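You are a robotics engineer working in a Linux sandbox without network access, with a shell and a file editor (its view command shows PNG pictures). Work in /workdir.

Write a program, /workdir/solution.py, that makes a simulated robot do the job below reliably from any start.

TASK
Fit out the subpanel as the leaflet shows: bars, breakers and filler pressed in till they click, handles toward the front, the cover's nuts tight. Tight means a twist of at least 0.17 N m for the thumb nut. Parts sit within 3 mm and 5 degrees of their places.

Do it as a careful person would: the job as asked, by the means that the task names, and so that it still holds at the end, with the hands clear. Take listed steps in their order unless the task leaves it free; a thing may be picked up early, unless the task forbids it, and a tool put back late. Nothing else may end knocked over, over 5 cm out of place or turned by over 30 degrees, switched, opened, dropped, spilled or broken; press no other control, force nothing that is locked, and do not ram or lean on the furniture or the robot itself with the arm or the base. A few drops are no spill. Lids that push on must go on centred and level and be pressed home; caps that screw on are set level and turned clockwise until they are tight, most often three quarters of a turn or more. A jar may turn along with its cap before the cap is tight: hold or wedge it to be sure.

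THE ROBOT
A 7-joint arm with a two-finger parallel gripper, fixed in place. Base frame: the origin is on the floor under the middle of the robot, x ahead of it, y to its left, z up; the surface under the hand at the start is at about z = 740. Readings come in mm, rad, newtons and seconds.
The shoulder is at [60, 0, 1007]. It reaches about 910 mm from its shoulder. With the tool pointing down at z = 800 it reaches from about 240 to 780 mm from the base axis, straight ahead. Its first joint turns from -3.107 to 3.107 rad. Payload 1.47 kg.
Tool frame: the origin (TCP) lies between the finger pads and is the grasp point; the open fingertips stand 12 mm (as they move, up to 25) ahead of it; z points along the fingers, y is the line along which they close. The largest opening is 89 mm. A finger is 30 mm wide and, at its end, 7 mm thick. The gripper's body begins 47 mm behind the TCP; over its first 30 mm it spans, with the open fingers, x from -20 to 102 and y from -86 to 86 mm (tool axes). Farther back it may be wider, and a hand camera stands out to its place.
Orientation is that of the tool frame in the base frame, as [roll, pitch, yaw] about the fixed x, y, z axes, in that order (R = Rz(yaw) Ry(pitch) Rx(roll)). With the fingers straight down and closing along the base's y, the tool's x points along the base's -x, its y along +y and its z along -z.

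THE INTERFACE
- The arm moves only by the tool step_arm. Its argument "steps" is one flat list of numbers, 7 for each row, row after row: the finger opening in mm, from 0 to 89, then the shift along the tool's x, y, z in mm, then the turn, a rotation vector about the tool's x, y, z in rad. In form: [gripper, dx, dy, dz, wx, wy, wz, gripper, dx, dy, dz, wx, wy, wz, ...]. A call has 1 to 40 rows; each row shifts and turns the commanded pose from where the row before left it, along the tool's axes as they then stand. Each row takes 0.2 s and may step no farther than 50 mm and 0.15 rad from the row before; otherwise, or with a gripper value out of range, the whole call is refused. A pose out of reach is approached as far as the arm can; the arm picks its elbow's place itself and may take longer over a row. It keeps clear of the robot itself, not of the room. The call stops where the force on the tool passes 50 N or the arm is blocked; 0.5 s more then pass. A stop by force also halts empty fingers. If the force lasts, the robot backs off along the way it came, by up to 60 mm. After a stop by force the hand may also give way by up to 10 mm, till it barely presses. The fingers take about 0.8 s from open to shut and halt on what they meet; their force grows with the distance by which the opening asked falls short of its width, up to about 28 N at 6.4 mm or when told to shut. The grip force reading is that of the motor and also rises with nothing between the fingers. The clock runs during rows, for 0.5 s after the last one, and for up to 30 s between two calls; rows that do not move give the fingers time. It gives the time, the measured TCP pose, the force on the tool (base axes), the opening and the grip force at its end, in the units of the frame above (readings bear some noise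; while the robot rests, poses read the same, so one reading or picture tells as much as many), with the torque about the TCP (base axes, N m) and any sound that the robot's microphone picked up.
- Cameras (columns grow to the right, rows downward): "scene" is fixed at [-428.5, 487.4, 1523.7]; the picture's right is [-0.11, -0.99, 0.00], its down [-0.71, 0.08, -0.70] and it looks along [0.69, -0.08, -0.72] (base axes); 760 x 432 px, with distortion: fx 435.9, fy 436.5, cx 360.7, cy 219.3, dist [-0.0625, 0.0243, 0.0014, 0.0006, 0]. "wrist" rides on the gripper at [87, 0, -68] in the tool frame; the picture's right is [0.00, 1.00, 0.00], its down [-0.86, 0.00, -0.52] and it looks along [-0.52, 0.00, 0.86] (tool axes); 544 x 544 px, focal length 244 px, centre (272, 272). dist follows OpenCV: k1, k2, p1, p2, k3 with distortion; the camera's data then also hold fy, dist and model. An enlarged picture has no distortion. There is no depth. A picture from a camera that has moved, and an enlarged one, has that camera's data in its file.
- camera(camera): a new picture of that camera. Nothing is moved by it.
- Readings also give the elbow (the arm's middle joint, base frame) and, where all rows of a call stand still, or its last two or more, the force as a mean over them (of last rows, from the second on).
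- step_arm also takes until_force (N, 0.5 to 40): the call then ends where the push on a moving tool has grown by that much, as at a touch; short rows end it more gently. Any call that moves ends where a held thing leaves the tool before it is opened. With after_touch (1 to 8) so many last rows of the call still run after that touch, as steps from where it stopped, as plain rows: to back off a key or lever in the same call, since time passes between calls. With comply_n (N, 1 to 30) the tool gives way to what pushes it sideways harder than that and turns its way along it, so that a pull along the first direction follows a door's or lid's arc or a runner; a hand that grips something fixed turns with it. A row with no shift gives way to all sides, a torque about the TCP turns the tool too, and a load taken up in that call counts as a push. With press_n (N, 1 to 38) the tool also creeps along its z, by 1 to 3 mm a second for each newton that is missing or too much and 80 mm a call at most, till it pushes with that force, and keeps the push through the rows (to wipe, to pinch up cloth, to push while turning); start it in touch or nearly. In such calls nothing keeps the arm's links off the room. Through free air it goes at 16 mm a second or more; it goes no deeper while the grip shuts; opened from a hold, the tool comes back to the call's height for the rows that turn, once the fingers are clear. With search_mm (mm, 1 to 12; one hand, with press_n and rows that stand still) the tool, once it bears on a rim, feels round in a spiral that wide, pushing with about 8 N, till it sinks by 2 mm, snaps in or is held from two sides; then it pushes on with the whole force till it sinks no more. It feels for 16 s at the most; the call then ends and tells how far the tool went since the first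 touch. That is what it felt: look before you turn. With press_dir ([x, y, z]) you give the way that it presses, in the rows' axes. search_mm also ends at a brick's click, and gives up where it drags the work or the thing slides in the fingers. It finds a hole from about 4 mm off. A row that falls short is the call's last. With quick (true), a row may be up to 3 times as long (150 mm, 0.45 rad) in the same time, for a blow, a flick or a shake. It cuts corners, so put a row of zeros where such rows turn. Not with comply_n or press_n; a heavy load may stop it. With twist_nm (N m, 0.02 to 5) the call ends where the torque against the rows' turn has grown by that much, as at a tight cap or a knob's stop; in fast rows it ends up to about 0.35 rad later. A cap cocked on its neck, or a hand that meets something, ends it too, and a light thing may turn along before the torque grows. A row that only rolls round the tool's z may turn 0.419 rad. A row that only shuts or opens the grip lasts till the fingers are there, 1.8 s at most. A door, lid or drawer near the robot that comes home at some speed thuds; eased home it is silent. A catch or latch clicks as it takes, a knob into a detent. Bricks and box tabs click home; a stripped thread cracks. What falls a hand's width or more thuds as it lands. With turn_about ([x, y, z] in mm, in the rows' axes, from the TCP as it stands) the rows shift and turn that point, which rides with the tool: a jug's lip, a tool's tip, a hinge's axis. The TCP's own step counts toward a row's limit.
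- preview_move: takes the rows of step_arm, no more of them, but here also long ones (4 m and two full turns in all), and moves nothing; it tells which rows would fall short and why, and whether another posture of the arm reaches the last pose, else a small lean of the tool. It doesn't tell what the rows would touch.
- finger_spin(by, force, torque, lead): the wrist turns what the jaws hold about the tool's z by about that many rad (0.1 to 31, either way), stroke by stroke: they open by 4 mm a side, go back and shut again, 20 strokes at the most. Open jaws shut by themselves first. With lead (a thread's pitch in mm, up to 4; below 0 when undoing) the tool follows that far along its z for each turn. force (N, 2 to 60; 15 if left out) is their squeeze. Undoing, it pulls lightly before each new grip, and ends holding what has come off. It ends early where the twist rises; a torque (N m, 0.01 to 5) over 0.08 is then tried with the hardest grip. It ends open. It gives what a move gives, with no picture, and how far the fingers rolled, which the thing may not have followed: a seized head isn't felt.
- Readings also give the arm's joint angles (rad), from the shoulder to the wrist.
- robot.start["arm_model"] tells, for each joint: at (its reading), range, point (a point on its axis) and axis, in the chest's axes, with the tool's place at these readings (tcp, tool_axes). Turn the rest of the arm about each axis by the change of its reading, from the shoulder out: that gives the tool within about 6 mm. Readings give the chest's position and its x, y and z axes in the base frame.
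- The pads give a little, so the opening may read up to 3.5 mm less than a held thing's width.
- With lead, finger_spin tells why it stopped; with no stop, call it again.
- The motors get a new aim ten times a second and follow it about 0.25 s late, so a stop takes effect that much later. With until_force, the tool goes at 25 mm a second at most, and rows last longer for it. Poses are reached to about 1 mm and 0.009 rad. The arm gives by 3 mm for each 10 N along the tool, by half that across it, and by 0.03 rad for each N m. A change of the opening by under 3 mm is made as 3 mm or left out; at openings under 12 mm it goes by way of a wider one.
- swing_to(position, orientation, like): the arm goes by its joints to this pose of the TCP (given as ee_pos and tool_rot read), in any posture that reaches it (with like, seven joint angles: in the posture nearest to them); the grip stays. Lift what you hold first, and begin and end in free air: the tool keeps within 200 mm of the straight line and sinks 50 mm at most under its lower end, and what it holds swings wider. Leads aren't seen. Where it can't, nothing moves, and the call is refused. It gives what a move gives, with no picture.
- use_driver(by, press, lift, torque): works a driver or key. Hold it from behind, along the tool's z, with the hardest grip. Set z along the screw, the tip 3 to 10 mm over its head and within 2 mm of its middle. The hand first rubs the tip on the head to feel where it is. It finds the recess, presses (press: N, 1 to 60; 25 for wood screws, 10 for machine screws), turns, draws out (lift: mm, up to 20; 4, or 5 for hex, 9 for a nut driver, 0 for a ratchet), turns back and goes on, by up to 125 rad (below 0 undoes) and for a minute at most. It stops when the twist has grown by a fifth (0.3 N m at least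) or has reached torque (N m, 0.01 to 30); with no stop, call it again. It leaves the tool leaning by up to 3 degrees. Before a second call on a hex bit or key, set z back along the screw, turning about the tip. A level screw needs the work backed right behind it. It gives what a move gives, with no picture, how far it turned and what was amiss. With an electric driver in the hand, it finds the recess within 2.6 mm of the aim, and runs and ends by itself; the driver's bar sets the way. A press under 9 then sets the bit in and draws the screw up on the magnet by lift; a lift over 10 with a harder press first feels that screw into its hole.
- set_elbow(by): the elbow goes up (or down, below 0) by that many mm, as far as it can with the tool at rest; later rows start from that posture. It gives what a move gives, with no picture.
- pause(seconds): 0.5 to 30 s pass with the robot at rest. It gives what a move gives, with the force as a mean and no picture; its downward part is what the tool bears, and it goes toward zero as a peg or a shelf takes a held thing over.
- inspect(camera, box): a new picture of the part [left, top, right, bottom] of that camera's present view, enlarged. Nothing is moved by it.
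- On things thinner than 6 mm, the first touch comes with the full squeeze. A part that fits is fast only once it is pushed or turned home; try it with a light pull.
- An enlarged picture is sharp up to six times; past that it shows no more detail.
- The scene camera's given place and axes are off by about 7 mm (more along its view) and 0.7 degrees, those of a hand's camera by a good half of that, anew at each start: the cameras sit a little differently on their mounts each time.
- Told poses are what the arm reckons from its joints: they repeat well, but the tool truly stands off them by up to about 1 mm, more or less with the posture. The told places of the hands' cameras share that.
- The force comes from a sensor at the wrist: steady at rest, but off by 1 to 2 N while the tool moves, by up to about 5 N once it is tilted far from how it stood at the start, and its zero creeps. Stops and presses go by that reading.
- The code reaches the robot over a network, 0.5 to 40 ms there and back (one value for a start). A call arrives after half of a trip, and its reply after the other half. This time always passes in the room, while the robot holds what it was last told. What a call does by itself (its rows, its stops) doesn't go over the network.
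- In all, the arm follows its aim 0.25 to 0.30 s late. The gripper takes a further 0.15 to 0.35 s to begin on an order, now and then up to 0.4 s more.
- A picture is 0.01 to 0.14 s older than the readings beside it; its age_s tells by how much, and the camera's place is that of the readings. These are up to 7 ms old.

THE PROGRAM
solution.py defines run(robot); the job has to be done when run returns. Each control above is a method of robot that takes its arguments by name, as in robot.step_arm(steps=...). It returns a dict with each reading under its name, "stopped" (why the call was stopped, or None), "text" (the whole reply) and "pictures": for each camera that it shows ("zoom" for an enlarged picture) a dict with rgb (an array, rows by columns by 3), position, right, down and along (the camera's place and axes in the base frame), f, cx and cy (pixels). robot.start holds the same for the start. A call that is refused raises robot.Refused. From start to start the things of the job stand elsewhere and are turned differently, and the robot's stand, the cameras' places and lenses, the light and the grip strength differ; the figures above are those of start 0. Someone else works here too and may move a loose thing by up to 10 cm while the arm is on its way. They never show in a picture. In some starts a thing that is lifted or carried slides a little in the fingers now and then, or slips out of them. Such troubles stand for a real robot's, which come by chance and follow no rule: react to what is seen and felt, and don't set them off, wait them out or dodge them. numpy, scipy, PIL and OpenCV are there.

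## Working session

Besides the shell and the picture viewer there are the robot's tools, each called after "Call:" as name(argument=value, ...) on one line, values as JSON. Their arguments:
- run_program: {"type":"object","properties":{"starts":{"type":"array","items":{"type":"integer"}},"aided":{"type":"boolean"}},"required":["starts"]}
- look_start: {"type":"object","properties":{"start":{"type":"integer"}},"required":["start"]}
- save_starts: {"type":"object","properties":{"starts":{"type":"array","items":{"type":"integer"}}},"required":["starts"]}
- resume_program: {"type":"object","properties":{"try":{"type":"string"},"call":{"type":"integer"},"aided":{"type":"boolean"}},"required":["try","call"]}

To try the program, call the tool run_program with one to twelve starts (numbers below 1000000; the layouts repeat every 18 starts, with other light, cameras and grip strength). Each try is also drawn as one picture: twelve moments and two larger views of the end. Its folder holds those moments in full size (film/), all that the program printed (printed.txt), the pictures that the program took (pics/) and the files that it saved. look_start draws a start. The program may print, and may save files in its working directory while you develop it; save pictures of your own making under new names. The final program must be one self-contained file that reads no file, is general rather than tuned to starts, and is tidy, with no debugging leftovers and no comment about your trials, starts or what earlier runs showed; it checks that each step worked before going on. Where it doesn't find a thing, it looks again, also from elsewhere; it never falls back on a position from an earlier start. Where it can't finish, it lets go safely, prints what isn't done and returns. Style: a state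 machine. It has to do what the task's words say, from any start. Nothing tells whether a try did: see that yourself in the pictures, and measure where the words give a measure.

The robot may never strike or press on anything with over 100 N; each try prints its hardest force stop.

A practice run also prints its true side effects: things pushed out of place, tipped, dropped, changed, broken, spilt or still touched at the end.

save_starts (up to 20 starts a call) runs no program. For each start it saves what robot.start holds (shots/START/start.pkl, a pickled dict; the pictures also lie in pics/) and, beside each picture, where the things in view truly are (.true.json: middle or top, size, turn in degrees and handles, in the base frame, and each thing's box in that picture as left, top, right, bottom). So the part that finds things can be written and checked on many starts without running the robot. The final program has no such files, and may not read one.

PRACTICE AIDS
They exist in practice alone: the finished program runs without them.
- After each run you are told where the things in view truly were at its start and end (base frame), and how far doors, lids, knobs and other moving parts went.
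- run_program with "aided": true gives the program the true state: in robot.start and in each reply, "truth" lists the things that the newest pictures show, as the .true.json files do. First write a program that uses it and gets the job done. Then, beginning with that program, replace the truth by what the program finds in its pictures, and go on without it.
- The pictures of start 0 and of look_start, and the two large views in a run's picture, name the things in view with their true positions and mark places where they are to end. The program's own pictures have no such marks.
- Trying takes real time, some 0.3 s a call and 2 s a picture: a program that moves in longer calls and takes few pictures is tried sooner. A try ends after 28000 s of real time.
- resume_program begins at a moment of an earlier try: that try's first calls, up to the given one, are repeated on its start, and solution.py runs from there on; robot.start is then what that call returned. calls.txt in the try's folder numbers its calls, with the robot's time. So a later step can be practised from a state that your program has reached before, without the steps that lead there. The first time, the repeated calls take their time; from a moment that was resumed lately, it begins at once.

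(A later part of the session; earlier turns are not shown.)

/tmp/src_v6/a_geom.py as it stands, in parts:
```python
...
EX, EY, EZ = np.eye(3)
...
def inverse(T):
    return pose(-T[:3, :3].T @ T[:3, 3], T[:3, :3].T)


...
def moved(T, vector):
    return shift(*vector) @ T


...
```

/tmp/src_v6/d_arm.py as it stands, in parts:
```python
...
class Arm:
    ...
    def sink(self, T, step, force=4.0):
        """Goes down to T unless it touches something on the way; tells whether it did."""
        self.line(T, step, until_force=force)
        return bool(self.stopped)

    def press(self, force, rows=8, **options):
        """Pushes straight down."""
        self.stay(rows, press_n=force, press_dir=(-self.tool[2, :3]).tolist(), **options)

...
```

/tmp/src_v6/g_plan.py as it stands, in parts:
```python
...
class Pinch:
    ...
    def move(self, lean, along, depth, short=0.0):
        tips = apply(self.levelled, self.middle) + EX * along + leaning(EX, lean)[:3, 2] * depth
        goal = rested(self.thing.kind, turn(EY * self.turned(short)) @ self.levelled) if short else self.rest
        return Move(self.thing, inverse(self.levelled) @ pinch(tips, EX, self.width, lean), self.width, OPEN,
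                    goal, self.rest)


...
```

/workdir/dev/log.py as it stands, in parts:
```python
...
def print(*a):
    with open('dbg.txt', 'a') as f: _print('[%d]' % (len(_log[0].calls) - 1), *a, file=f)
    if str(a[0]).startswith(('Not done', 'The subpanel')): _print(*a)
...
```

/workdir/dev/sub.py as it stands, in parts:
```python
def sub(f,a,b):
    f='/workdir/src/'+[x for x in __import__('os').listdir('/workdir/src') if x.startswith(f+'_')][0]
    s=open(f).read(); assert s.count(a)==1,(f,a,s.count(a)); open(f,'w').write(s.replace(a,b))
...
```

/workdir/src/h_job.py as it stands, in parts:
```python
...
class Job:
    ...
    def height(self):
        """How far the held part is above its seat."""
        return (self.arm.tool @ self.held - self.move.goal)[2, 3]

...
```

```bash
cd /workdir; python - <<'E'
import sys; sys.path.insert(0,'dev')
from sub import sub
sub('h','''        if self.height() > bears + 2.5:
            arm.press(10, 2, search_mm=4)
''','''        if self.height() > bears + 2.5:
            arm.sink(moved(arm.tool, -EZ * (self.height() + 4)), 2, 7)
            print('  again', (inverse(self.move.goal) @ arm.tool @ self.held)[:3, 3], arm.force)  #dbg
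        if self.height() > bears + 2.5:
            arm.press(10, 2, search_mm=4)
''')
sub('h','arm.stopped[18:70]','str(arm.stopped)[18:70]')
E
cat src/a_geom.py src/b_models.py
```

```text
"""Fits out the kitchen subpanel as its leaflet shows.

The hand's camera finds the box and the parts by fitting their shapes to its pictures. A state
machine then takes the parts in the leaflet's order: it looks at a part, stands it up or brings
it within reach if need be, takes it, measures how it sits in the fingers, and presses it in
till it clicks (or, for a nut, runs it down till it is tight).

Lengths are in mm, angles in rad; a pose is a 4 x 4 matrix. The panel frame has its origin on
the bench under the middle of the box, x along the slots from 1 to 8, y to the back, z up.
"""
import itertools
from collections import Counter
from dataclasses import dataclass, replace
from functools import cached_property, lru_cache

import cv2
import numpy as np
from scipy import ndimage
from scipy.optimize import least_squares
from scipy.spatial import ConvexHull
from scipy.spatial.transform import Rotation

# ---------------------------------------------------------------- poses

EX, EY, EZ = np.eye(3)
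DEG = np.pi / 180


def pose(position=(0, 0, 0), rotation=None):
    T = np.eye(4)
    T[:3, 3] = position
    if rotation is not None:
        T[:3, :3] = rotation
    return T


def shift(x=0.0, y=0.0, z=0.0):
    return pose((x, y, z))


def turn(vector):
    return pose(rotation=cv2.Rodrigues(np.asarray(vector, float))[0])


def flat(x, y, z, yaw):
    return shift(x, y, z) @ turn(EZ * yaw)


def inverse(T):
    return pose(-T[:3, :3].T @ T[:3, 3], T[:3, :3].T)


def apply(T, points):
    return np.asarray(points, float) @ T[:3, :3].T + T[:3, 3]


def twist(six):
    """The pose made of a shift and a rotation vector."""
    return shift(*six[:3]) @ turn(six[3:])


def rotation_vector(T):
    return Rotation.from_matrix(T[:3, :3]).as_rotvec()


def unit(vector):
    return np.asarray(vector, float) / np.linalg.norm(vector)


def heading(vector):
    return np.arctan2(vector[1], vector[0])


def level(angle):
    return np.array([np.cos(angle), np.sin(angle), 0.0])


def leaning(side, lean=0.0):
    """The hand with its camera toward the level vector side; lean > 0 tips the camera down."""
    z = -EZ * np.cos(lean) - side * np.sin(lean)
    x = side * np.cos(lean) - EZ * np.sin(lean)
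    return pose(rotation=np.c_[x, np.cross(z, x), z])


def way_up(across):
    """The steepest direction that is square to another."""
    return unit(EZ - across * across[2])


def moved(T, vector):
    return shift(*vector) @ T


def ramp(x, zero, one):
    return np.clip((x - zero) / (one - zero), 0, 1)


# ---------------------------------------------------------------- shapes

class Piece:
    """A convex solid, given by its corners."""

    def __init__(self, corners, paint=None):
        self.corners = np.asarray(corners, float)
        self.paint = paint
        self.hull = ConvexHull(self.corners)
        self.planes = np.unique(self.hull.equations.round(5), axis=0)
        self.low, self.high = self.corners.min(0), self.corners.max(0)

    def edges(self):
        """Each sharp edge, as its two ends and the normals of its two faces."""
        hull = self.hull
        for i, (face, others) in enumerate(zip(hull.simplices, hull.neighbors)):
            for k, j in enumerate(others):
                normals = hull.equations[[i, j], :3]
                if i < j and normals[0] @ normals[1] < 0.999:
                    yield (*self.corners[np.delete(face, k)], *normals)

    def hides(self, eye, points):
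        """Whether the solid lies between the eye and each point."""
        start = self.planes[:, :3] @ eye + self.planes[:, 3] + 0.12
        slope = (points - eye) @ self.planes[:, :3].T
        t = -start / np.where(np.abs(slope) < 1e-9, 1e-9, slope)
        enter = np.where(slope < 0, t, 0).max(1)
        leave = np.where(slope >= 0, t, 1).min(1)
        return np.maximum(enter, 0) < np.minimum(leave, 1)

    def distance(self, points):
        """A lower bound of each point's distance; below 0 inside."""
        faces = (points @ self.planes[:, :3].T + self.planes[:, 3]).max(1)
        beyond = np.maximum(np.maximum(self.low - points, points - self.high), 0)
        return np.where(faces > 0, np.maximum(faces, np.linalg.norm(beyond, axis=1)), faces)


def block(xs, ys, zs, paint=None):
    return Piece(list(itertools.product(xs, ys, zs)), paint)


def prism(xs, profile, paint=None):
    """A profile in y and z, drawn out along x."""
    return Piece([(x, y, z) for x in xs for y, z in profile], paint)


def circle(centre, radius, normal=EZ, n=12):
    a = unit(np.cross(normal, EY if abs(normal[1]) < 0.9 else EX))
    angles = np.arange(n) * 2 * np.pi / n
    return centre + radius * (np.outer(np.cos(angles), a) + np.outer(np.sin(angles), np.cross(normal, a)))


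def rectangle(xs, ys, z):
    return np.array([(xs[0], ys[0], z), (xs[1], ys[0], z), (xs[1], ys[1], z), (xs[0], ys[1], z)], float)


def both(a):
    return (-a, a)


@dataclass
class Mark:
    """A flat, convex patch on a surface: a label, a hole, a screw's head."""
    outline: np.ndarray
    normal: np.ndarray
    paint: str = None
    weight: float = 1.0


TONES = {'black': -1, 'white': 1, 'light': 1}


class Shape:
    """Solid pieces and marks, with sample points along the edges that a camera can make out.

    Pieces without a paint only hide things and stand in the way."""

    def __init__(self, pieces, marks=(), step=2.5):
        self.pieces, self.marks = pieces, marks
        self.corners = np.vstack([p.corners for p in pieces])
        self.low, self.high = self.corners.min(0), self.corners.max(0)
        self.middle, self.radius = (self.low + self.high) / 2, np.linalg.norm(self.high - self.low) / 2
        lines = [(a, b, left, right, left + right, 1.0, p.paint, True)
                 for p in pieces if p.paint for a, b, left, right in p.edges() if np.linalg.norm(b - a) > 2.5]
        lines += [(a, b, m.normal, m.normal, (a + b) / 2 - m.outline.mean(0), m.weight, m.paint, False)
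                  for m in marks for a, b in zip(m.outline, np.roll(m.outline, 1, 0))]
        rows = []
        for a, b, left, right, outward, weight, paint, solid in lines:
            n = max(1, round(np.linalg.norm(b - a) / step))
            rows += [np.r_[a + (b - a) * (i + 0.5) / n, unit(b - a), left, right, unit(outward),
                           weight, TONES.get(paint, 0), solid] for i in range(n)]
        rows = np.array(rows).reshape(-1, 18)
        self.points, self.tangents, self.left, self.right, self.outward = np.split(rows[:, :15], 5, axis=1)
        self.weights, self.tones, self.solid = rows[:, 15], rows[:, 16], rows[:, 17] > 0

    def hides(self, eye, points):
        hidden = np.zeros(len(points), bool)
        for piece in self.pieces:
            hidden |= piece.hides(eye, points)
        return hidden

    def distance(self, points):
        return np.min([piece.distance(points) for piece in self.pieces], axis=0)

    @cached_property
    def swatches(self):
        """For each paint, points well within the faces that show it, and the normals there."""
        faces = [(mark.paint, mark.outline, mark.normal) for mark in self.marks]
        faces += [(piece.paint, piece.corners[np.abs(piece.corners @ plane[:3] + plane[3]) < 0.01], plane[:3])
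                  for piece in self.pieces for plane in piece.planes]
        found = {}
        for paint, face, normal in faces:
            if paint and np.sort(np.ptp(face, axis=0))[1] > 3:
                offsets = face - face.mean(0)
                points = face.mean(0) + 0.8 * (offsets - np.clip(offsets, -4, 4))
                found.setdefault(paint, []).append(np.c_[points, np.tile(normal, (len(face), 1))])
        return {paint: np.split(np.vstack(rows), 2, axis=1) for paint, rows in found.items()}

    @cached_property
    def sparse(self):
        """The numbers of a few edge samples that aren't buried, and some inner points, from the middle."""
        free = np.flatnonzero((self.distance(self.points + self.outward + 0.5 * self.left + 0.5 * self.right) > 0.2) & self.solid)
        body = self.pieces[0].corners
        inner = body.mean(0) + 0.7 * (body[::len(body) // 12 + 1] - body.mean(0))
        return free[np.linspace(0, len(free) - 1, 64).astype(int)], np.vstack([inner, body.mean(0)]) - self.middle

    @cached_property
    def hulls(self):
        """The pieces' corners as one array, and the normals of all their faces."""
        most = max(len(piece.corners) for piece in self.pieces)
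        normals = np.vstack([piece.planes[:, :3] for piece in self.pieces])
        normals *= np.sign(normals @ (0.31, 0.57, 0.76))[:, None]
        return (np.array([np.resize(piece.corners, (most, 3)) for piece in self.pieces]),
                np.unique(normals.round(4), axis=0))


def gap(one, other, way=EZ, far=0.0):
    """A lower bound of the distance between two solids (shape, pose), while the first one goes so far that way."""
    (a, A), (b, B) = one, other
    apart = apply(B, b.middle) - apply(A, a.middle)
    rough = np.linalg.norm(apart - way * np.clip(apart @ way, 0, far)) - a.radius - b.radius
    if rough > 25:
        return rough
    edges = np.cross(np.vstack([A[:3, :3].T, way])[:, None], np.vstack([B[:3, :3].T, way])).reshape(-1, 3)
    lengths = np.linalg.norm(edges, axis=1)
    axes = np.vstack([a.hulls[1] @ A[:3, :3].T, b.hulls[1] @ B[:3, :3].T, edges[lengths > 0.01]])
    axes /= np.linalg.norm(axes, axis=1)[:, None]
    first, second = apply(A, a.hulls[0]) @ axes.T, apply(B, b.hulls[0]) @ axes.T
    low, high = first.min(1) + far * np.minimum(axes @ way, 0), first.max(1) + far * np.maximum(axes @ way, 0)
    return np.maximum(low[:, None] - second.max(1), second.min(1) - high[:, None]).max(2).min()


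def lowest(shape, T):
    return apply(T, shape.corners)[:, 2].min()

# ---------------------------------------------------------------- the things of the job

BENCH_Z = 740.0
SLOT_PITCH, SLOT_Y, PAN_Z, SEAT_Z = 25.4, 26.5, 21.0, 22.0
HOLDER_X, HOLDER_Y = 55.0, -60.0
STUD_X, STUD_Y, STUD_Z, RIM_Z = 124.0, -10.0, 83.0, 70.0
SHOULDER_Z, NOSE_Z, NOSE_LENGTH, BREAKER_LENGTH = 45.5, 57.8, 42.0, 74.0
HANDLE_Y, COVER_STAND, SCREW_PITCH, THREAD_PITCH = -36.0, 18.0, 12.0, 1.0


def slot_x(number):
    return (number - 4.5) * SLOT_PITCH


def breaker_shape(poles, body, handle, button=None):
    """Origin under the middle of the foot; the handle sits toward -y."""
    half = poles * SLOT_PITCH / 2 - 0.35
    end, nose = BREAKER_LENGTH / 2, NOSE_LENGTH / 2
    grip = 5.5 if poles == 1 else 20.0
    pieces = [
        prism(both(half), [(s * y, z) for s in both(1)
                           for y, z in ((end - 1.5, 0), (end, 1.5), (end, SHOULDER_Z))], body),
        prism(both(half), [(s * y, z) for s in both(1)
                           for y, z in ((nose, SHOULDER_Z), (nose, NOSE_Z - 1.2), (nose - 1.2, NOSE_Z))], body),
        block(both(grip - 0.3), (-14.3, -7.7), (NOSE_Z, 67.0), handle)]
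    if button:
        pieces.append(block(both(5.8), (8.3, 15.9), (NOSE_Z, NOSE_Z + 1.6), button))
    xs = (np.arange(poles) - (poles - 1) / 2) * SLOT_PITCH
    marks = [Mark(circle((x, -29.5, SHOULDER_Z + 0.5), 3.7), EZ) for x in xs]
    marks += [Mark(rectangle((x - 2, x + 2), both(end - 1.5), -0.1), -EZ) for x in xs]
    marks += [Mark(circle((s * half, y, z), 2.0, s * EX, 8), s * EX, None, 0.7)
              for s in both(1) for y, z in ((-28.5, 17.7), (28.5, 38.0))]
    return Shape(pieces, marks)


def bar_shape():
    xs = (np.arange(6) - 2.5) * SCREW_PITCH
    marks = [Mark(circle((x, s * 5, 9), 2.5, s * EY, 8), s * EY, 'black', 1.5) for x in xs for s in both(1)]
    marks += [Mark(circle((x, 0, 18.4), 3.4, EZ, 8), EZ) for x in xs]
    return Shape([block(both(40), both(5), (0, 17.8), 'metal')], marks)


def nut_shape():
    head, boss = (Piece(np.vstack([circle((0, 0, z), radius, n=n) for z in zs]), paint)
                  for radius, zs, n, paint in ((12.0, (4.2, 14.3), 16, 'black'), (7.6, (0, 4.2), 12, 'metal')))
    return Shape([head, boss], [Mark(circle((0, 0, z), 3.0), s * EZ, None, 1.5) for s, z in ((1, 14.4), (-1, -0.1))])


def filler_shape():
    return Shape([block(both(12), both(26), (5, 7.3), 'black'), block(both(11.5), both(21.5), (0, 5), 'black'),
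                  block(both(3), both(14), (7.3, 19.6), 'black')], step=2.0)


def cover_shape():
    """Origin under the middle of the sheet."""
    pieces = [block(both(144), both(99), (0, 2), 'grey'),
              block(both(35), (HANDLE_Y - 4, HANDLE_Y + 4), (2, 21.5), 'black')]
    marks = [Mark(rectangle(both(102.2), (4.5, 48.4), 2), EZ),
             Mark(rectangle(both(101.8), (56, 68.7), 2), EZ, 'white'),
             Mark(rectangle(both(50), (-87.3, -57.3), 2), EZ, 'yellow')]
    marks += [Mark(circle((x, STUD_Y, 2), 3.5), EZ, None) for x in both(STUD_X)]
    return Shape(pieces, marks, step=5.0)


def box_shape():
    pieces = [block(both(155), both(109), (0, 12)), block(both(140), both(94), (12, 15)),
              block(both(107.5), (-16, 69), (15, PAN_Z), 'black'),
              block(both(107.5), (-16, -12), (PAN_Z, 35)), block(both(107.5), (65, 69), (PAN_Z, 35))]
    marks = [Mark(rectangle(both(101.6), (-31, -18.7), 15), EZ, 'white', 2.0),
             Mark(rectangle(both(137.7), both(91.9), 69.3), EZ, 'black', 0.7)]
    for s in both(1):
        bracket = (s * 112, s * 138), (STUD_Y - 11.9, STUD_Y + 11.9)
        pieces += [block((s * 138, s * 140), both(94), (15, 69.2)),
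                   block(both(140), (s * 92, s * 94), (15, 69.2)),
                   block(*bracket, (66.5, 68.4)),
                   block((s * STUD_X - 3, s * STUD_X + 3), (STUD_Y - 3, STUD_Y + 3), (68.4, STUD_Z)),
                   block((s * 11.5, s * 98.5), (HOLDER_Y - 8.7, HOLDER_Y + 8.7), (15, PAN_Z), 'black')]
        pieces += [block((s * x, s * (x + 17)), (HOLDER_Y - 8, HOLDER_Y + 8), (PAN_Z, 29)) for x in (12, 81)]
        marks.append(Mark(rectangle(*bracket, 68.4), EZ, 'light', 2.0))
    pieces += [block(slot_x(n) + np.array(both(1)), ys, (PAN_Z, 31)) for n in range(1, 9) for ys in ((-5, 7.5), (34, 55))]
    return Shape(pieces, marks, step=4.0)


def board_shape(width):
    """Room for a leaning board; origin at the left end of its bottom edge."""
    return Shape([prism((-10, width + 10), [(-4, 0), (-4, 14), (165, 275), (400, 275), (400, 0)])])


SHAPES = {
    'double breaker': breaker_shape(2, 'black', 'red'),
    'single breaker': breaker_shape(1, 'black', 'blue'),
    'arc fault breaker': breaker_shape(1, 'grey', 'black', 'green'),
    'ground fault breaker': breaker_shape(1, 'white', 'black', 'yellow'),
    'terminal bar': bar_shape(),
    'thumb nut': nut_shape(),
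    'filler plate': filler_shape(),
    'panel cover': cover_shape(),
}
BOX = box_shape()
STAND = Shape([block(both(165), both(120), (0, COVER_STAND))])

# ---------------------------------------------------------------- the hand

OPEN = 89.0
CAMERA_PITCH = 0.5435
CAMERA = shift(86.5, 0.0, -67.5) @ turn(-EY * CAMERA_PITCH) @ turn(EZ * np.pi / 2)


def tip_reach(opening):
    """How far the fingertips stand ahead of the TCP; the fingers swing on 55 mm links."""
    return float(np.sqrt(55 ** 2 - (opening / 2 - 9) ** 2) - 29.5)


@lru_cache(maxsize=None)
def finger_shape(opening):
    """The pad, its rib, the inner link and the bent outer link of each finger."""
    y, z = opening / 2, tip_reach(opening)
    swing = np.arcsin((y - 9) / 55)
    bend = [(35 + r * np.sin(swing + a), r * np.cos(swing + a) - 90.5) for r, a in ((58, 0.38), (56, 0.5))]
    links = ([(y + 4, z - 38), (y + 15, z - 38), (y + 33, z - 58), (35, -90), (min(y + 3, 13), -72), (y + 3, z - 48)],
             [(y + 26, z - 54), (y + 33, z - 58), *bend, (42, -92)])
    pieces = []
    for s in both(1):
        pieces += [block(both(15), (s * y, s * (y + 7)), (z - 38, z)),
                   block(both(9), (s * (y + 6), s * (y + 13.5)), (z - 40, z - 7))]
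        pieces += [prism(both(x), [(s * a, b) for a, b in link]) for x, link in zip((13, 6.5), links)]
    return Shape(pieces)


PALM = Shape([
    Piece([(s * x, t * y, z) for s in both(1) for t in both(1)
           for x, y, z in ((19, 48, -47), (38, 52, -120), (40, 44, -150))]),
    block((-66, -25), both(22), (-130, -82)),
    Piece([(x, y, z) for y in both(24) for x, z in ((72, -72), (101, -53), (116, -80), (86, -100))]),
    Piece([(x, y, z) for y in both(8) for x, z in ((35, -128), (35, -108), (90, -95), (85, -80))]),
])
```

```bash
cd /workdir; cat src/c_vision.py
```

```text
# ---------------------------------------------------------------- pictures

BENCH_TINT = np.array([0.18, 0.0, -0.42])
SHADE = 0.4  # how much darker an upright face is than a level one
PAINTS = {
    'wood': lambda light, yellow, red: (ramp(yellow, 0.18, 0.3) * ramp(yellow, 0.75, 0.62) * ramp(light, -1.0, -0.7)
                                        * ramp(yellow - red, 0.07, 0.14) * ramp(red, -0.05, 0.05)),
    'black': lambda light, yellow, red: ramp(light, -0.1, -0.55),
    'grey': lambda light, yellow, red: ramp(light, -0.65, -0.35) * ramp(light, 0.22, 0.05) * ramp(yellow, 0.35, 0.2),
    'white': lambda light, yellow, red: ramp(light, 0.0, 0.22) * ramp(yellow, 0.35, 0.2),
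    'metal': lambda light, yellow, red: ramp(light, -0.9, -0.5) * ramp(yellow, 0.35, 0.2),
    'yellow': lambda light, yellow, red: ramp(yellow, 0.42, 0.7),
    'blue': lambda light, yellow, red: ramp(yellow, -0.08, -0.35),
    'red': lambda light, yellow, red: ramp(red, 0.25, 0.6),
    'green': lambda light, yellow, red: ramp(red, -0.08, -0.3),
}


class View:
    """A picture of the hand's camera. mount is how the camera sits off its nominal pose."""

    def __init__(self, picture, tool, opening, mount):
        self.rgb = np.ascontiguousarray(picture['rgb'][..., :3])
        self.camera = tool @ CAMERA @ mount
        self.f = float(picture['f'])
        self.centre = np.array([picture['cx'], picture['cy']], float) - 0.5
        self.tool, self.opening = tool, round(opening)
        self.size = np.array(self.rgb.shape[1::-1])
        self.hand = np.minimum(cv2.distanceTransform(1 - self.draw_hand(), cv2.DIST_L2, 3), 1e4) * 110 / self.f
        self.smooth = cv2.GaussianBlur(self.rgb.astype(np.float32), (0, 0), 0.8) + 14
        self.logs = np.log(self.smooth)

    @cached_property
    def colours(self):
        """Each pixel's brightness against the bench's, its yellowness and its redness."""
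        red, green, blue = np.moveaxis(self.logs, 2, 0)
        bench = (red - blue > 0.25) & (red > green) & (red - green < 0.35) & ~self.hand_mask()
        usual = np.median(self.logs[bench], axis=0) if bench.mean() > 0.02 else self.logs.mean() + BENCH_TINT
        red, green, blue = np.moveaxis(self.logs - usual + BENCH_TINT, 2, 0)
        return np.dstack([green, green - blue, red - green]).astype(np.float32)

    @cached_property
    def wood(self):
        return cv2.morphologyEx(PAINTS['wood'](*np.moveaxis(self.colours, 2, 0)), cv2.MORPH_OPEN, np.ones((3, 3)))

    def pixels(self, local):
        """The pixels of points given in the camera's frame."""
        return self.centre + self.f * local[..., :2] / np.maximum(local[..., 2:], 1.0)

    def project(self, points):
        return self.pixels(apply(inverse(self.camera), points))

    def inside(self, pixels, border=3):
        return ((pixels > border) & (pixels < self.size - 1 - border)).all(-1)

    def outline(self, T, corners):
        """The outline of a convex solid in the picture, for drawing with 3 bits of fraction."""
        pixels = np.clip(self.project(apply(T, corners)), -4000, 4000)
        return cv2.convexHull(np.round(pixels * 8).astype(np.int32))

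    def draw(self, canvas, T, shape, value=1):
        for piece in shape.pieces:
            if apply(inverse(self.camera) @ T, piece.corners)[:, 2].min() > 1:
                cv2.fillConvexPoly(canvas, self.outline(T, piece.corners), value, shift=3)
        return canvas

    def blank(self):
        return np.zeros(self.rgb.shape[:2], np.uint8)

    def draw_hand(self):
        mask = self.draw(self.blank(), self.tool, finger_shape(self.opening))
        mask[max(0, int(self.centre[1] + 0.72 * self.f)):] = 1
        return mask

    def hand_mask(self, margin=4.0):
        """Where the hand hides the view; the margin is in mm at the fingertips."""
        return self.hand <= margin

    def shows(self, shape, T, points, others=(), margin=3.0):
        """Which points of a shape at T are in the picture and hidden by nothing."""
        placed = apply(T, points)
        pixels = self.project(placed)
        shown = self.inside(pixels)
        column, row = np.round(pixels[shown]).astype(int).T
        shown[shown] = self.hand[row, column] > margin
        for solid, where in [(shape, T), *others]:
            to_solid = inverse(where)
            if shown.any():
                shown[shown] = ~solid.hides(apply(to_solid, self.camera[:3, 3]), apply(to_solid, placed[shown]))
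        return shown


def sample(image, pixels, border=0):
    """The image's values at an array of pixels (rows x columns x 2)."""
    pixels = pixels.astype(np.float32)
    return cv2.remap(image, pixels[..., 0], pixels[..., 1], cv2.INTER_LINEAR,
                     borderMode=cv2.BORDER_CONSTANT, borderValue=(border,) * 3)


def plan_grid(frame, xs, ys, cell, z=0.0):
    """Base-frame points of a raster that lies level in frame; columns run along x."""
    x, y = np.meshgrid(np.arange(*xs, cell), np.arange(*ys, cell))
    return apply(frame, np.stack([x, y, np.full_like(x, z, dtype=float)], -1))


# ---------------------------------------------------------------- fitting a shape to edges

class EdgeFit:
    """Finds the numbers x for which a shape's edges lie on the edges in some views.

    place(x, view) gives the shape's pose in that view's camera frame; x starts at 0, and
    spread is how far each number is expected to be off."""

    STEP = 0.5

    def __init__(self, shape, views, place, spread, others=(), margin=3.0):
        self.shape, self.views, self.place, self.others = shape, views, place, others
        self.spread = np.asarray(spread, float)
        self.x = np.zeros(len(spread))
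        self.margin = margin
        self.support = self.seen = 0.0
        self.information = np.eye(len(spread))

    def visible(self, view, T):
        """The weight of each edge sample in this view, 0 where it is hidden, and its tone."""
        shape = self.shape
        sight = inverse(T)[:3, 3] - shape.points
        sight /= np.linalg.norm(sight, axis=1)[:, None]
        a, b = (sight * shape.left).sum(1), (sight * shape.right).sum(1)
        inner = shape.solid & (np.minimum(a, b) > 0.05)
        weights = shape.weights * np.where(inner, 0.5, 1.0) * (np.maximum(a, b) > np.where(shape.solid, 0.02, 0.25))
        facing = weights > 0
        weights[facing] *= view.shows(shape, view.camera @ T, shape.points[facing], self.others, self.margin)
        return weights, shape.tones * ~inner

    def measure(self, reach):
        """Edge strength across each visible sample, and how x moves the sample that way."""
        found = []
        n = int(reach / self.STEP) + 2
        for view in self.views:
            T = self.place(self.x, view)
            weights, tones = self.visible(view, T)
            i = np.flatnonzero(weights)
            if len(i) < 5:
                continue
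            points = self.shape.points[i]
            local = apply(T, points)
            pixels = view.pixels(local)
            along = view.pixels(apply(T, points + self.shape.tangents[i])) - pixels
            length = np.linalg.norm(along, axis=1)[:, None] + 1e-9
            across = along[:, ::-1] * (1, -1) / length
            scale = view.f / local[:, 2:]
            slopes = [((view.pixels(apply(self.place(self.x + d, view), points)) - pixels) * across / scale).sum(1)
                      for d in np.diag(self.spread * 1e-3)]
            line = pixels[:, None] + (across * scale)[:, None] * (np.arange(-n, n + 1) * self.STEP)[:, None]
            values = sum(sample(view.smooth, line + k * along[:, None]) for k in (-0.7, 0, 0.7))
            around = ndimage.uniform_filter1d(values.mean(2), 25, axis=1)[:, 1:-1] + 1
            rise = (values[:, 2:] - values[:, :-2]) * (np.maximum(1, 1.5 / scale) / around)[..., None]
            outward = ((view.pixels(apply(T, points + self.shape.outward[i])) - pixels) * across).sum(1)
            likely = rise.sum(2) * (outward * tones[i])[:, None] <= 0
            strength = np.linalg.norm(rise, axis=2) * likely * view.inside(line[:, 1:-1], 2)
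            found.append((strength, np.array(slopes).T * 1e3, weights[i] * np.minimum(1, 2 * length / scale)[:, 0]))
        return [np.concatenate(part) for part in zip(*found)] if found else None

    def search(self, axes, reach):
        """Tries a grid of changes, given in spreads as one list of values for each number."""
        found = self.measure(reach)
        if found is None:
            return self
        strength, slopes, weights = found
        every = slice(None, None, len(weights) // 600 + 1)
        merit = ndimage.maximum_filter1d(strength / (strength + 0.15), 3, axis=1)[every]
        merit = np.pad(merit * weights[every, None], ((0, 0), (1, 1)))
        axes = list(axes) + [[0]] * (len(self.x) - len(axes))
        grid = np.array(list(itertools.product(*axes)), np.float32)
        totals = []
        for chunk in np.array_split(grid, len(grid) // 2000 + 1):
            bins = np.rint(chunk @ slopes[every].T.astype(np.float32) / self.STEP).astype(int) + merit.shape[1] // 2
            totals.append(merit[np.arange(len(merit)), np.clip(bins, 0, merit.shape[1] - 1)].sum(1))
        self.x = self.x + grid[np.argmax(np.concatenate(totals))] * self.spread
        return self

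    def refine(self, widths=(1.2, 0.8, 0.6, 0.5)):
        """Draws the samples to the nearest strong edges, within ever smaller widths."""
        for width in widths:
            found = self.measure(3 * width + 0.5)
            if found is None:
                self.support = self.seen = 0.0
                break
            strength, slopes, weights = found
            before, here, after = strength[:, :-2], strength[:, 1:-1], strength[:, 2:]
            offsets = (np.arange(here.shape[1]) - here.shape[1] // 2) * self.STEP
            offsets = offsets + self.STEP * (after - before) / (2 * np.maximum(2 * here - before - after, 1e-6))
            merit = np.where((here >= before) & (here > after), here ** 2 / (here ** 2 + 0.08 ** 2), 0)
            change, rows = np.zeros(len(self.x)), np.arange(len(weights))
            for _ in range(5):
                miss = offsets - (slopes @ change)[:, None]
                pull = merit * np.exp(-0.5 * (miss / width) ** 2)
                best = (pull * np.sqrt(here)).argmax(1)
                w = weights * pull[rows, best] / width ** 2
                self.information = slopes.T @ (slopes * w[:, None]) + np.eye(len(change))
                change = np.linalg.solve(self.information, slopes.T @ (w * offsets[rows, best]) - self.x / self.spread)
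            self.x = self.x + change * self.spread
            self.seen = weights.sum()
            self.support = float(weights @ pull.max(1) / self.seen)
        return self


def steps(reach, step):
    return np.arange(-reach, reach + 1e-9, step)


def slide(T, shape, x):
    """T shifted along the bench, turned about the shape's middle and raised."""
    middle = apply(T, shape.middle)
    return flat(*(middle + (x[0], x[1], x[3])), x[2]) @ moved(T, -middle)


def fit_resting(shape, T, views, others=(), reach=5.0, lift=0.15):
    """The pose of a thing that rests near T, and the fit that gave it."""
    fit = EdgeFit(shape, views, lambda x, view: inverse(view.camera) @ slide(T, shape, x),
                  (reach, reach, reach / shape.radius, lift), others)
    if reach > 6:
        fit.search([steps(1, 0.125)] * 3, 2.4 * reach)
    fit.search([steps(min(1, 4 / reach), 0.8 / reach)] * 3 + [steps(1, 0.25) if lift > 1 else [0]], 10).refine()
    return slide(T, shape, fit.x), fit


def fit_free(shape, T, views, others=()):
    """The pose of a thing that lies near T at any angle, and the fit that gave it."""
    def place(x):
        return T @ shift(*shape.middle) @ twist(x) @ shift(*-shape.middle)

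    fit = EdgeFit(shape, views, lambda x, view: inverse(view.camera) @ place(x), [3] * 3 + [4 / shape.radius] * 3, others)
    fit.refine((2.2, 1.6, 1.2, 0.8, 0.6, 0.5))
    return place(fit.x), fit


def fit_slide(shape, held, view):
    """How far a thing has slid down from its pose held in the tool's frame."""
    to_camera, down = inverse(view.camera) @ view.tool, -view.tool[2, :3]
    fit = EdgeFit(shape, [view], lambda x, _: to_camera @ moved(held, down * x[0] + EX * x[1]), (5, 0.7), margin=2.0)
    fit.search([np.arange(-0.6, 2, 0.1), steps(2, 1)], 12).refine()
    return fit.x[0] if fit.support > 0.4 else 0.0


# ---------------------------------------------------------------- finding the box

def spot_box(view):
    """The box's rough pose, by the dark pan, white strip and holders on its grey floor, and a score."""
    cell, half = 3.0, 56
    x, y = np.meshgrid(*[np.arange(-half, half + 1) * cell] * 2)
    points = plan_grid(shift(*view.camera[:2, 3]), both(600), both(600), cell, BENCH_Z + 18)
    pixels = view.project(points)
    light = sample(view.logs.mean(2), pixels, 4.5) - 4.5
    yellow = view.logs[..., 0] - view.logs[..., 2] > 0.4
    grey, wood = (sample(np.float32(~view.hand_mask() & mask), pixels) for mask in (~yellow, yellow))
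    best = (0.0, None)
    for yaw in np.arange(0, 360, 4) * DEG:
        u, v = x * np.cos(yaw) + y * np.sin(yaw), y * np.cos(yaw) - x * np.sin(yaw)
        pattern = np.zeros(x.shape, np.float32)
        pattern[(abs(u) < 108) & (v > -17) & (v < 69)] = -0.7
        pattern[(abs(u) < 102) & (v > -31) & (v < -18)] = 0.8
        pattern[(abs(abs(u) - HOLDER_X) < 45) & (abs(v - HOLDER_Y) < 9)] = -0.6
        floor = np.float32((abs(u) < 122) & (abs(v) < 78))
        apron = np.float32((abs(u) < 90) & (v > -140) & (v < -125))
        pattern = (pattern - pattern[floor > 0].mean()) * floor
        match, total, squares, greys, woods = (cv2.matchTemplate(a, b, cv2.TM_CCORR) for a, b in (
            (light, pattern), (light, floor), (light ** 2, floor), (grey, floor), (wood, apron)))
        variance = np.maximum(squares - total ** 2 / floor.sum(), 0.02 * floor.sum())
        score = match / np.sqrt(variance * (pattern ** 2).sum()) * (greys / floor.sum()) ** 2
        score *= np.minimum(1, 0.4 + woods / apron.sum())
        row, column = np.unravel_index(score.argmax(), score.shape)
        if score[row, column] > best[0]:
            best = (float(score[row, column]), flat(*points[row + half, column + half, :2], BENCH_Z, yaw))
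    return best[1], best[0]


def sight_box(near, view):
    """The box's pose in a view's camera frame, the weights of its errors, and the edges' support."""
    rough = inverse(view.camera) @ fit_resting(BOX, near, [view], reach=14, lift=5)[0]
    spread = np.array([4, 4, 4, 0.012, 0.012, 0.012])
    fit = EdgeFit(BOX, [view], lambda x, _: rough @ twist(x), spread, margin=6).refine((1.0, 0.7, 0.5))
    doubt = 10 * np.linalg.inv(fit.information) * np.outer(spread, spread) + np.diag([0.3] * 3 + [8e-4] * 3) ** 2
    return rough @ twist(fit.x), np.linalg.inv(np.linalg.cholesky(doubt)), fit.support


def calibrate(near, views):
    """The panel's pose, the camera's mount and the typical misfit, from views of the empty box."""
    sightings = [(view, *sight_box(near, view)) for view in views]
    sightings = [sighting for sighting in sightings if sighting[-1] > 0.45]
    if len(sightings) < 5:
        return near, np.eye(4), np.inf
    panel = flat(*near[:2, 3], BENCH_Z, heading(near[:3, 0]))
    spread = np.array([20, 20, 0.1, 1.5, 4, 4, 4, 0.007, 0.007, 0.007])

    def misses(x):
        found = [x / spread]
        for view, seen, weights, _ in sightings:
            miss = inverse(seen) @ inverse(view.tool @ CAMERA @ twist(x[4:])) @ slide(panel, BOX, x)
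            found.append(weights @ np.r_[miss[:3, 3], rotation_vector(miss)])
        return np.concatenate(found)

    x = least_squares(misses, np.zeros(len(spread)), x_scale=spread, loss='soft_l1', f_scale=1.5).x
    return slide(panel, BOX, x), twist(x[4:]), float(np.abs(misses(x)[len(x):]).mean())
```

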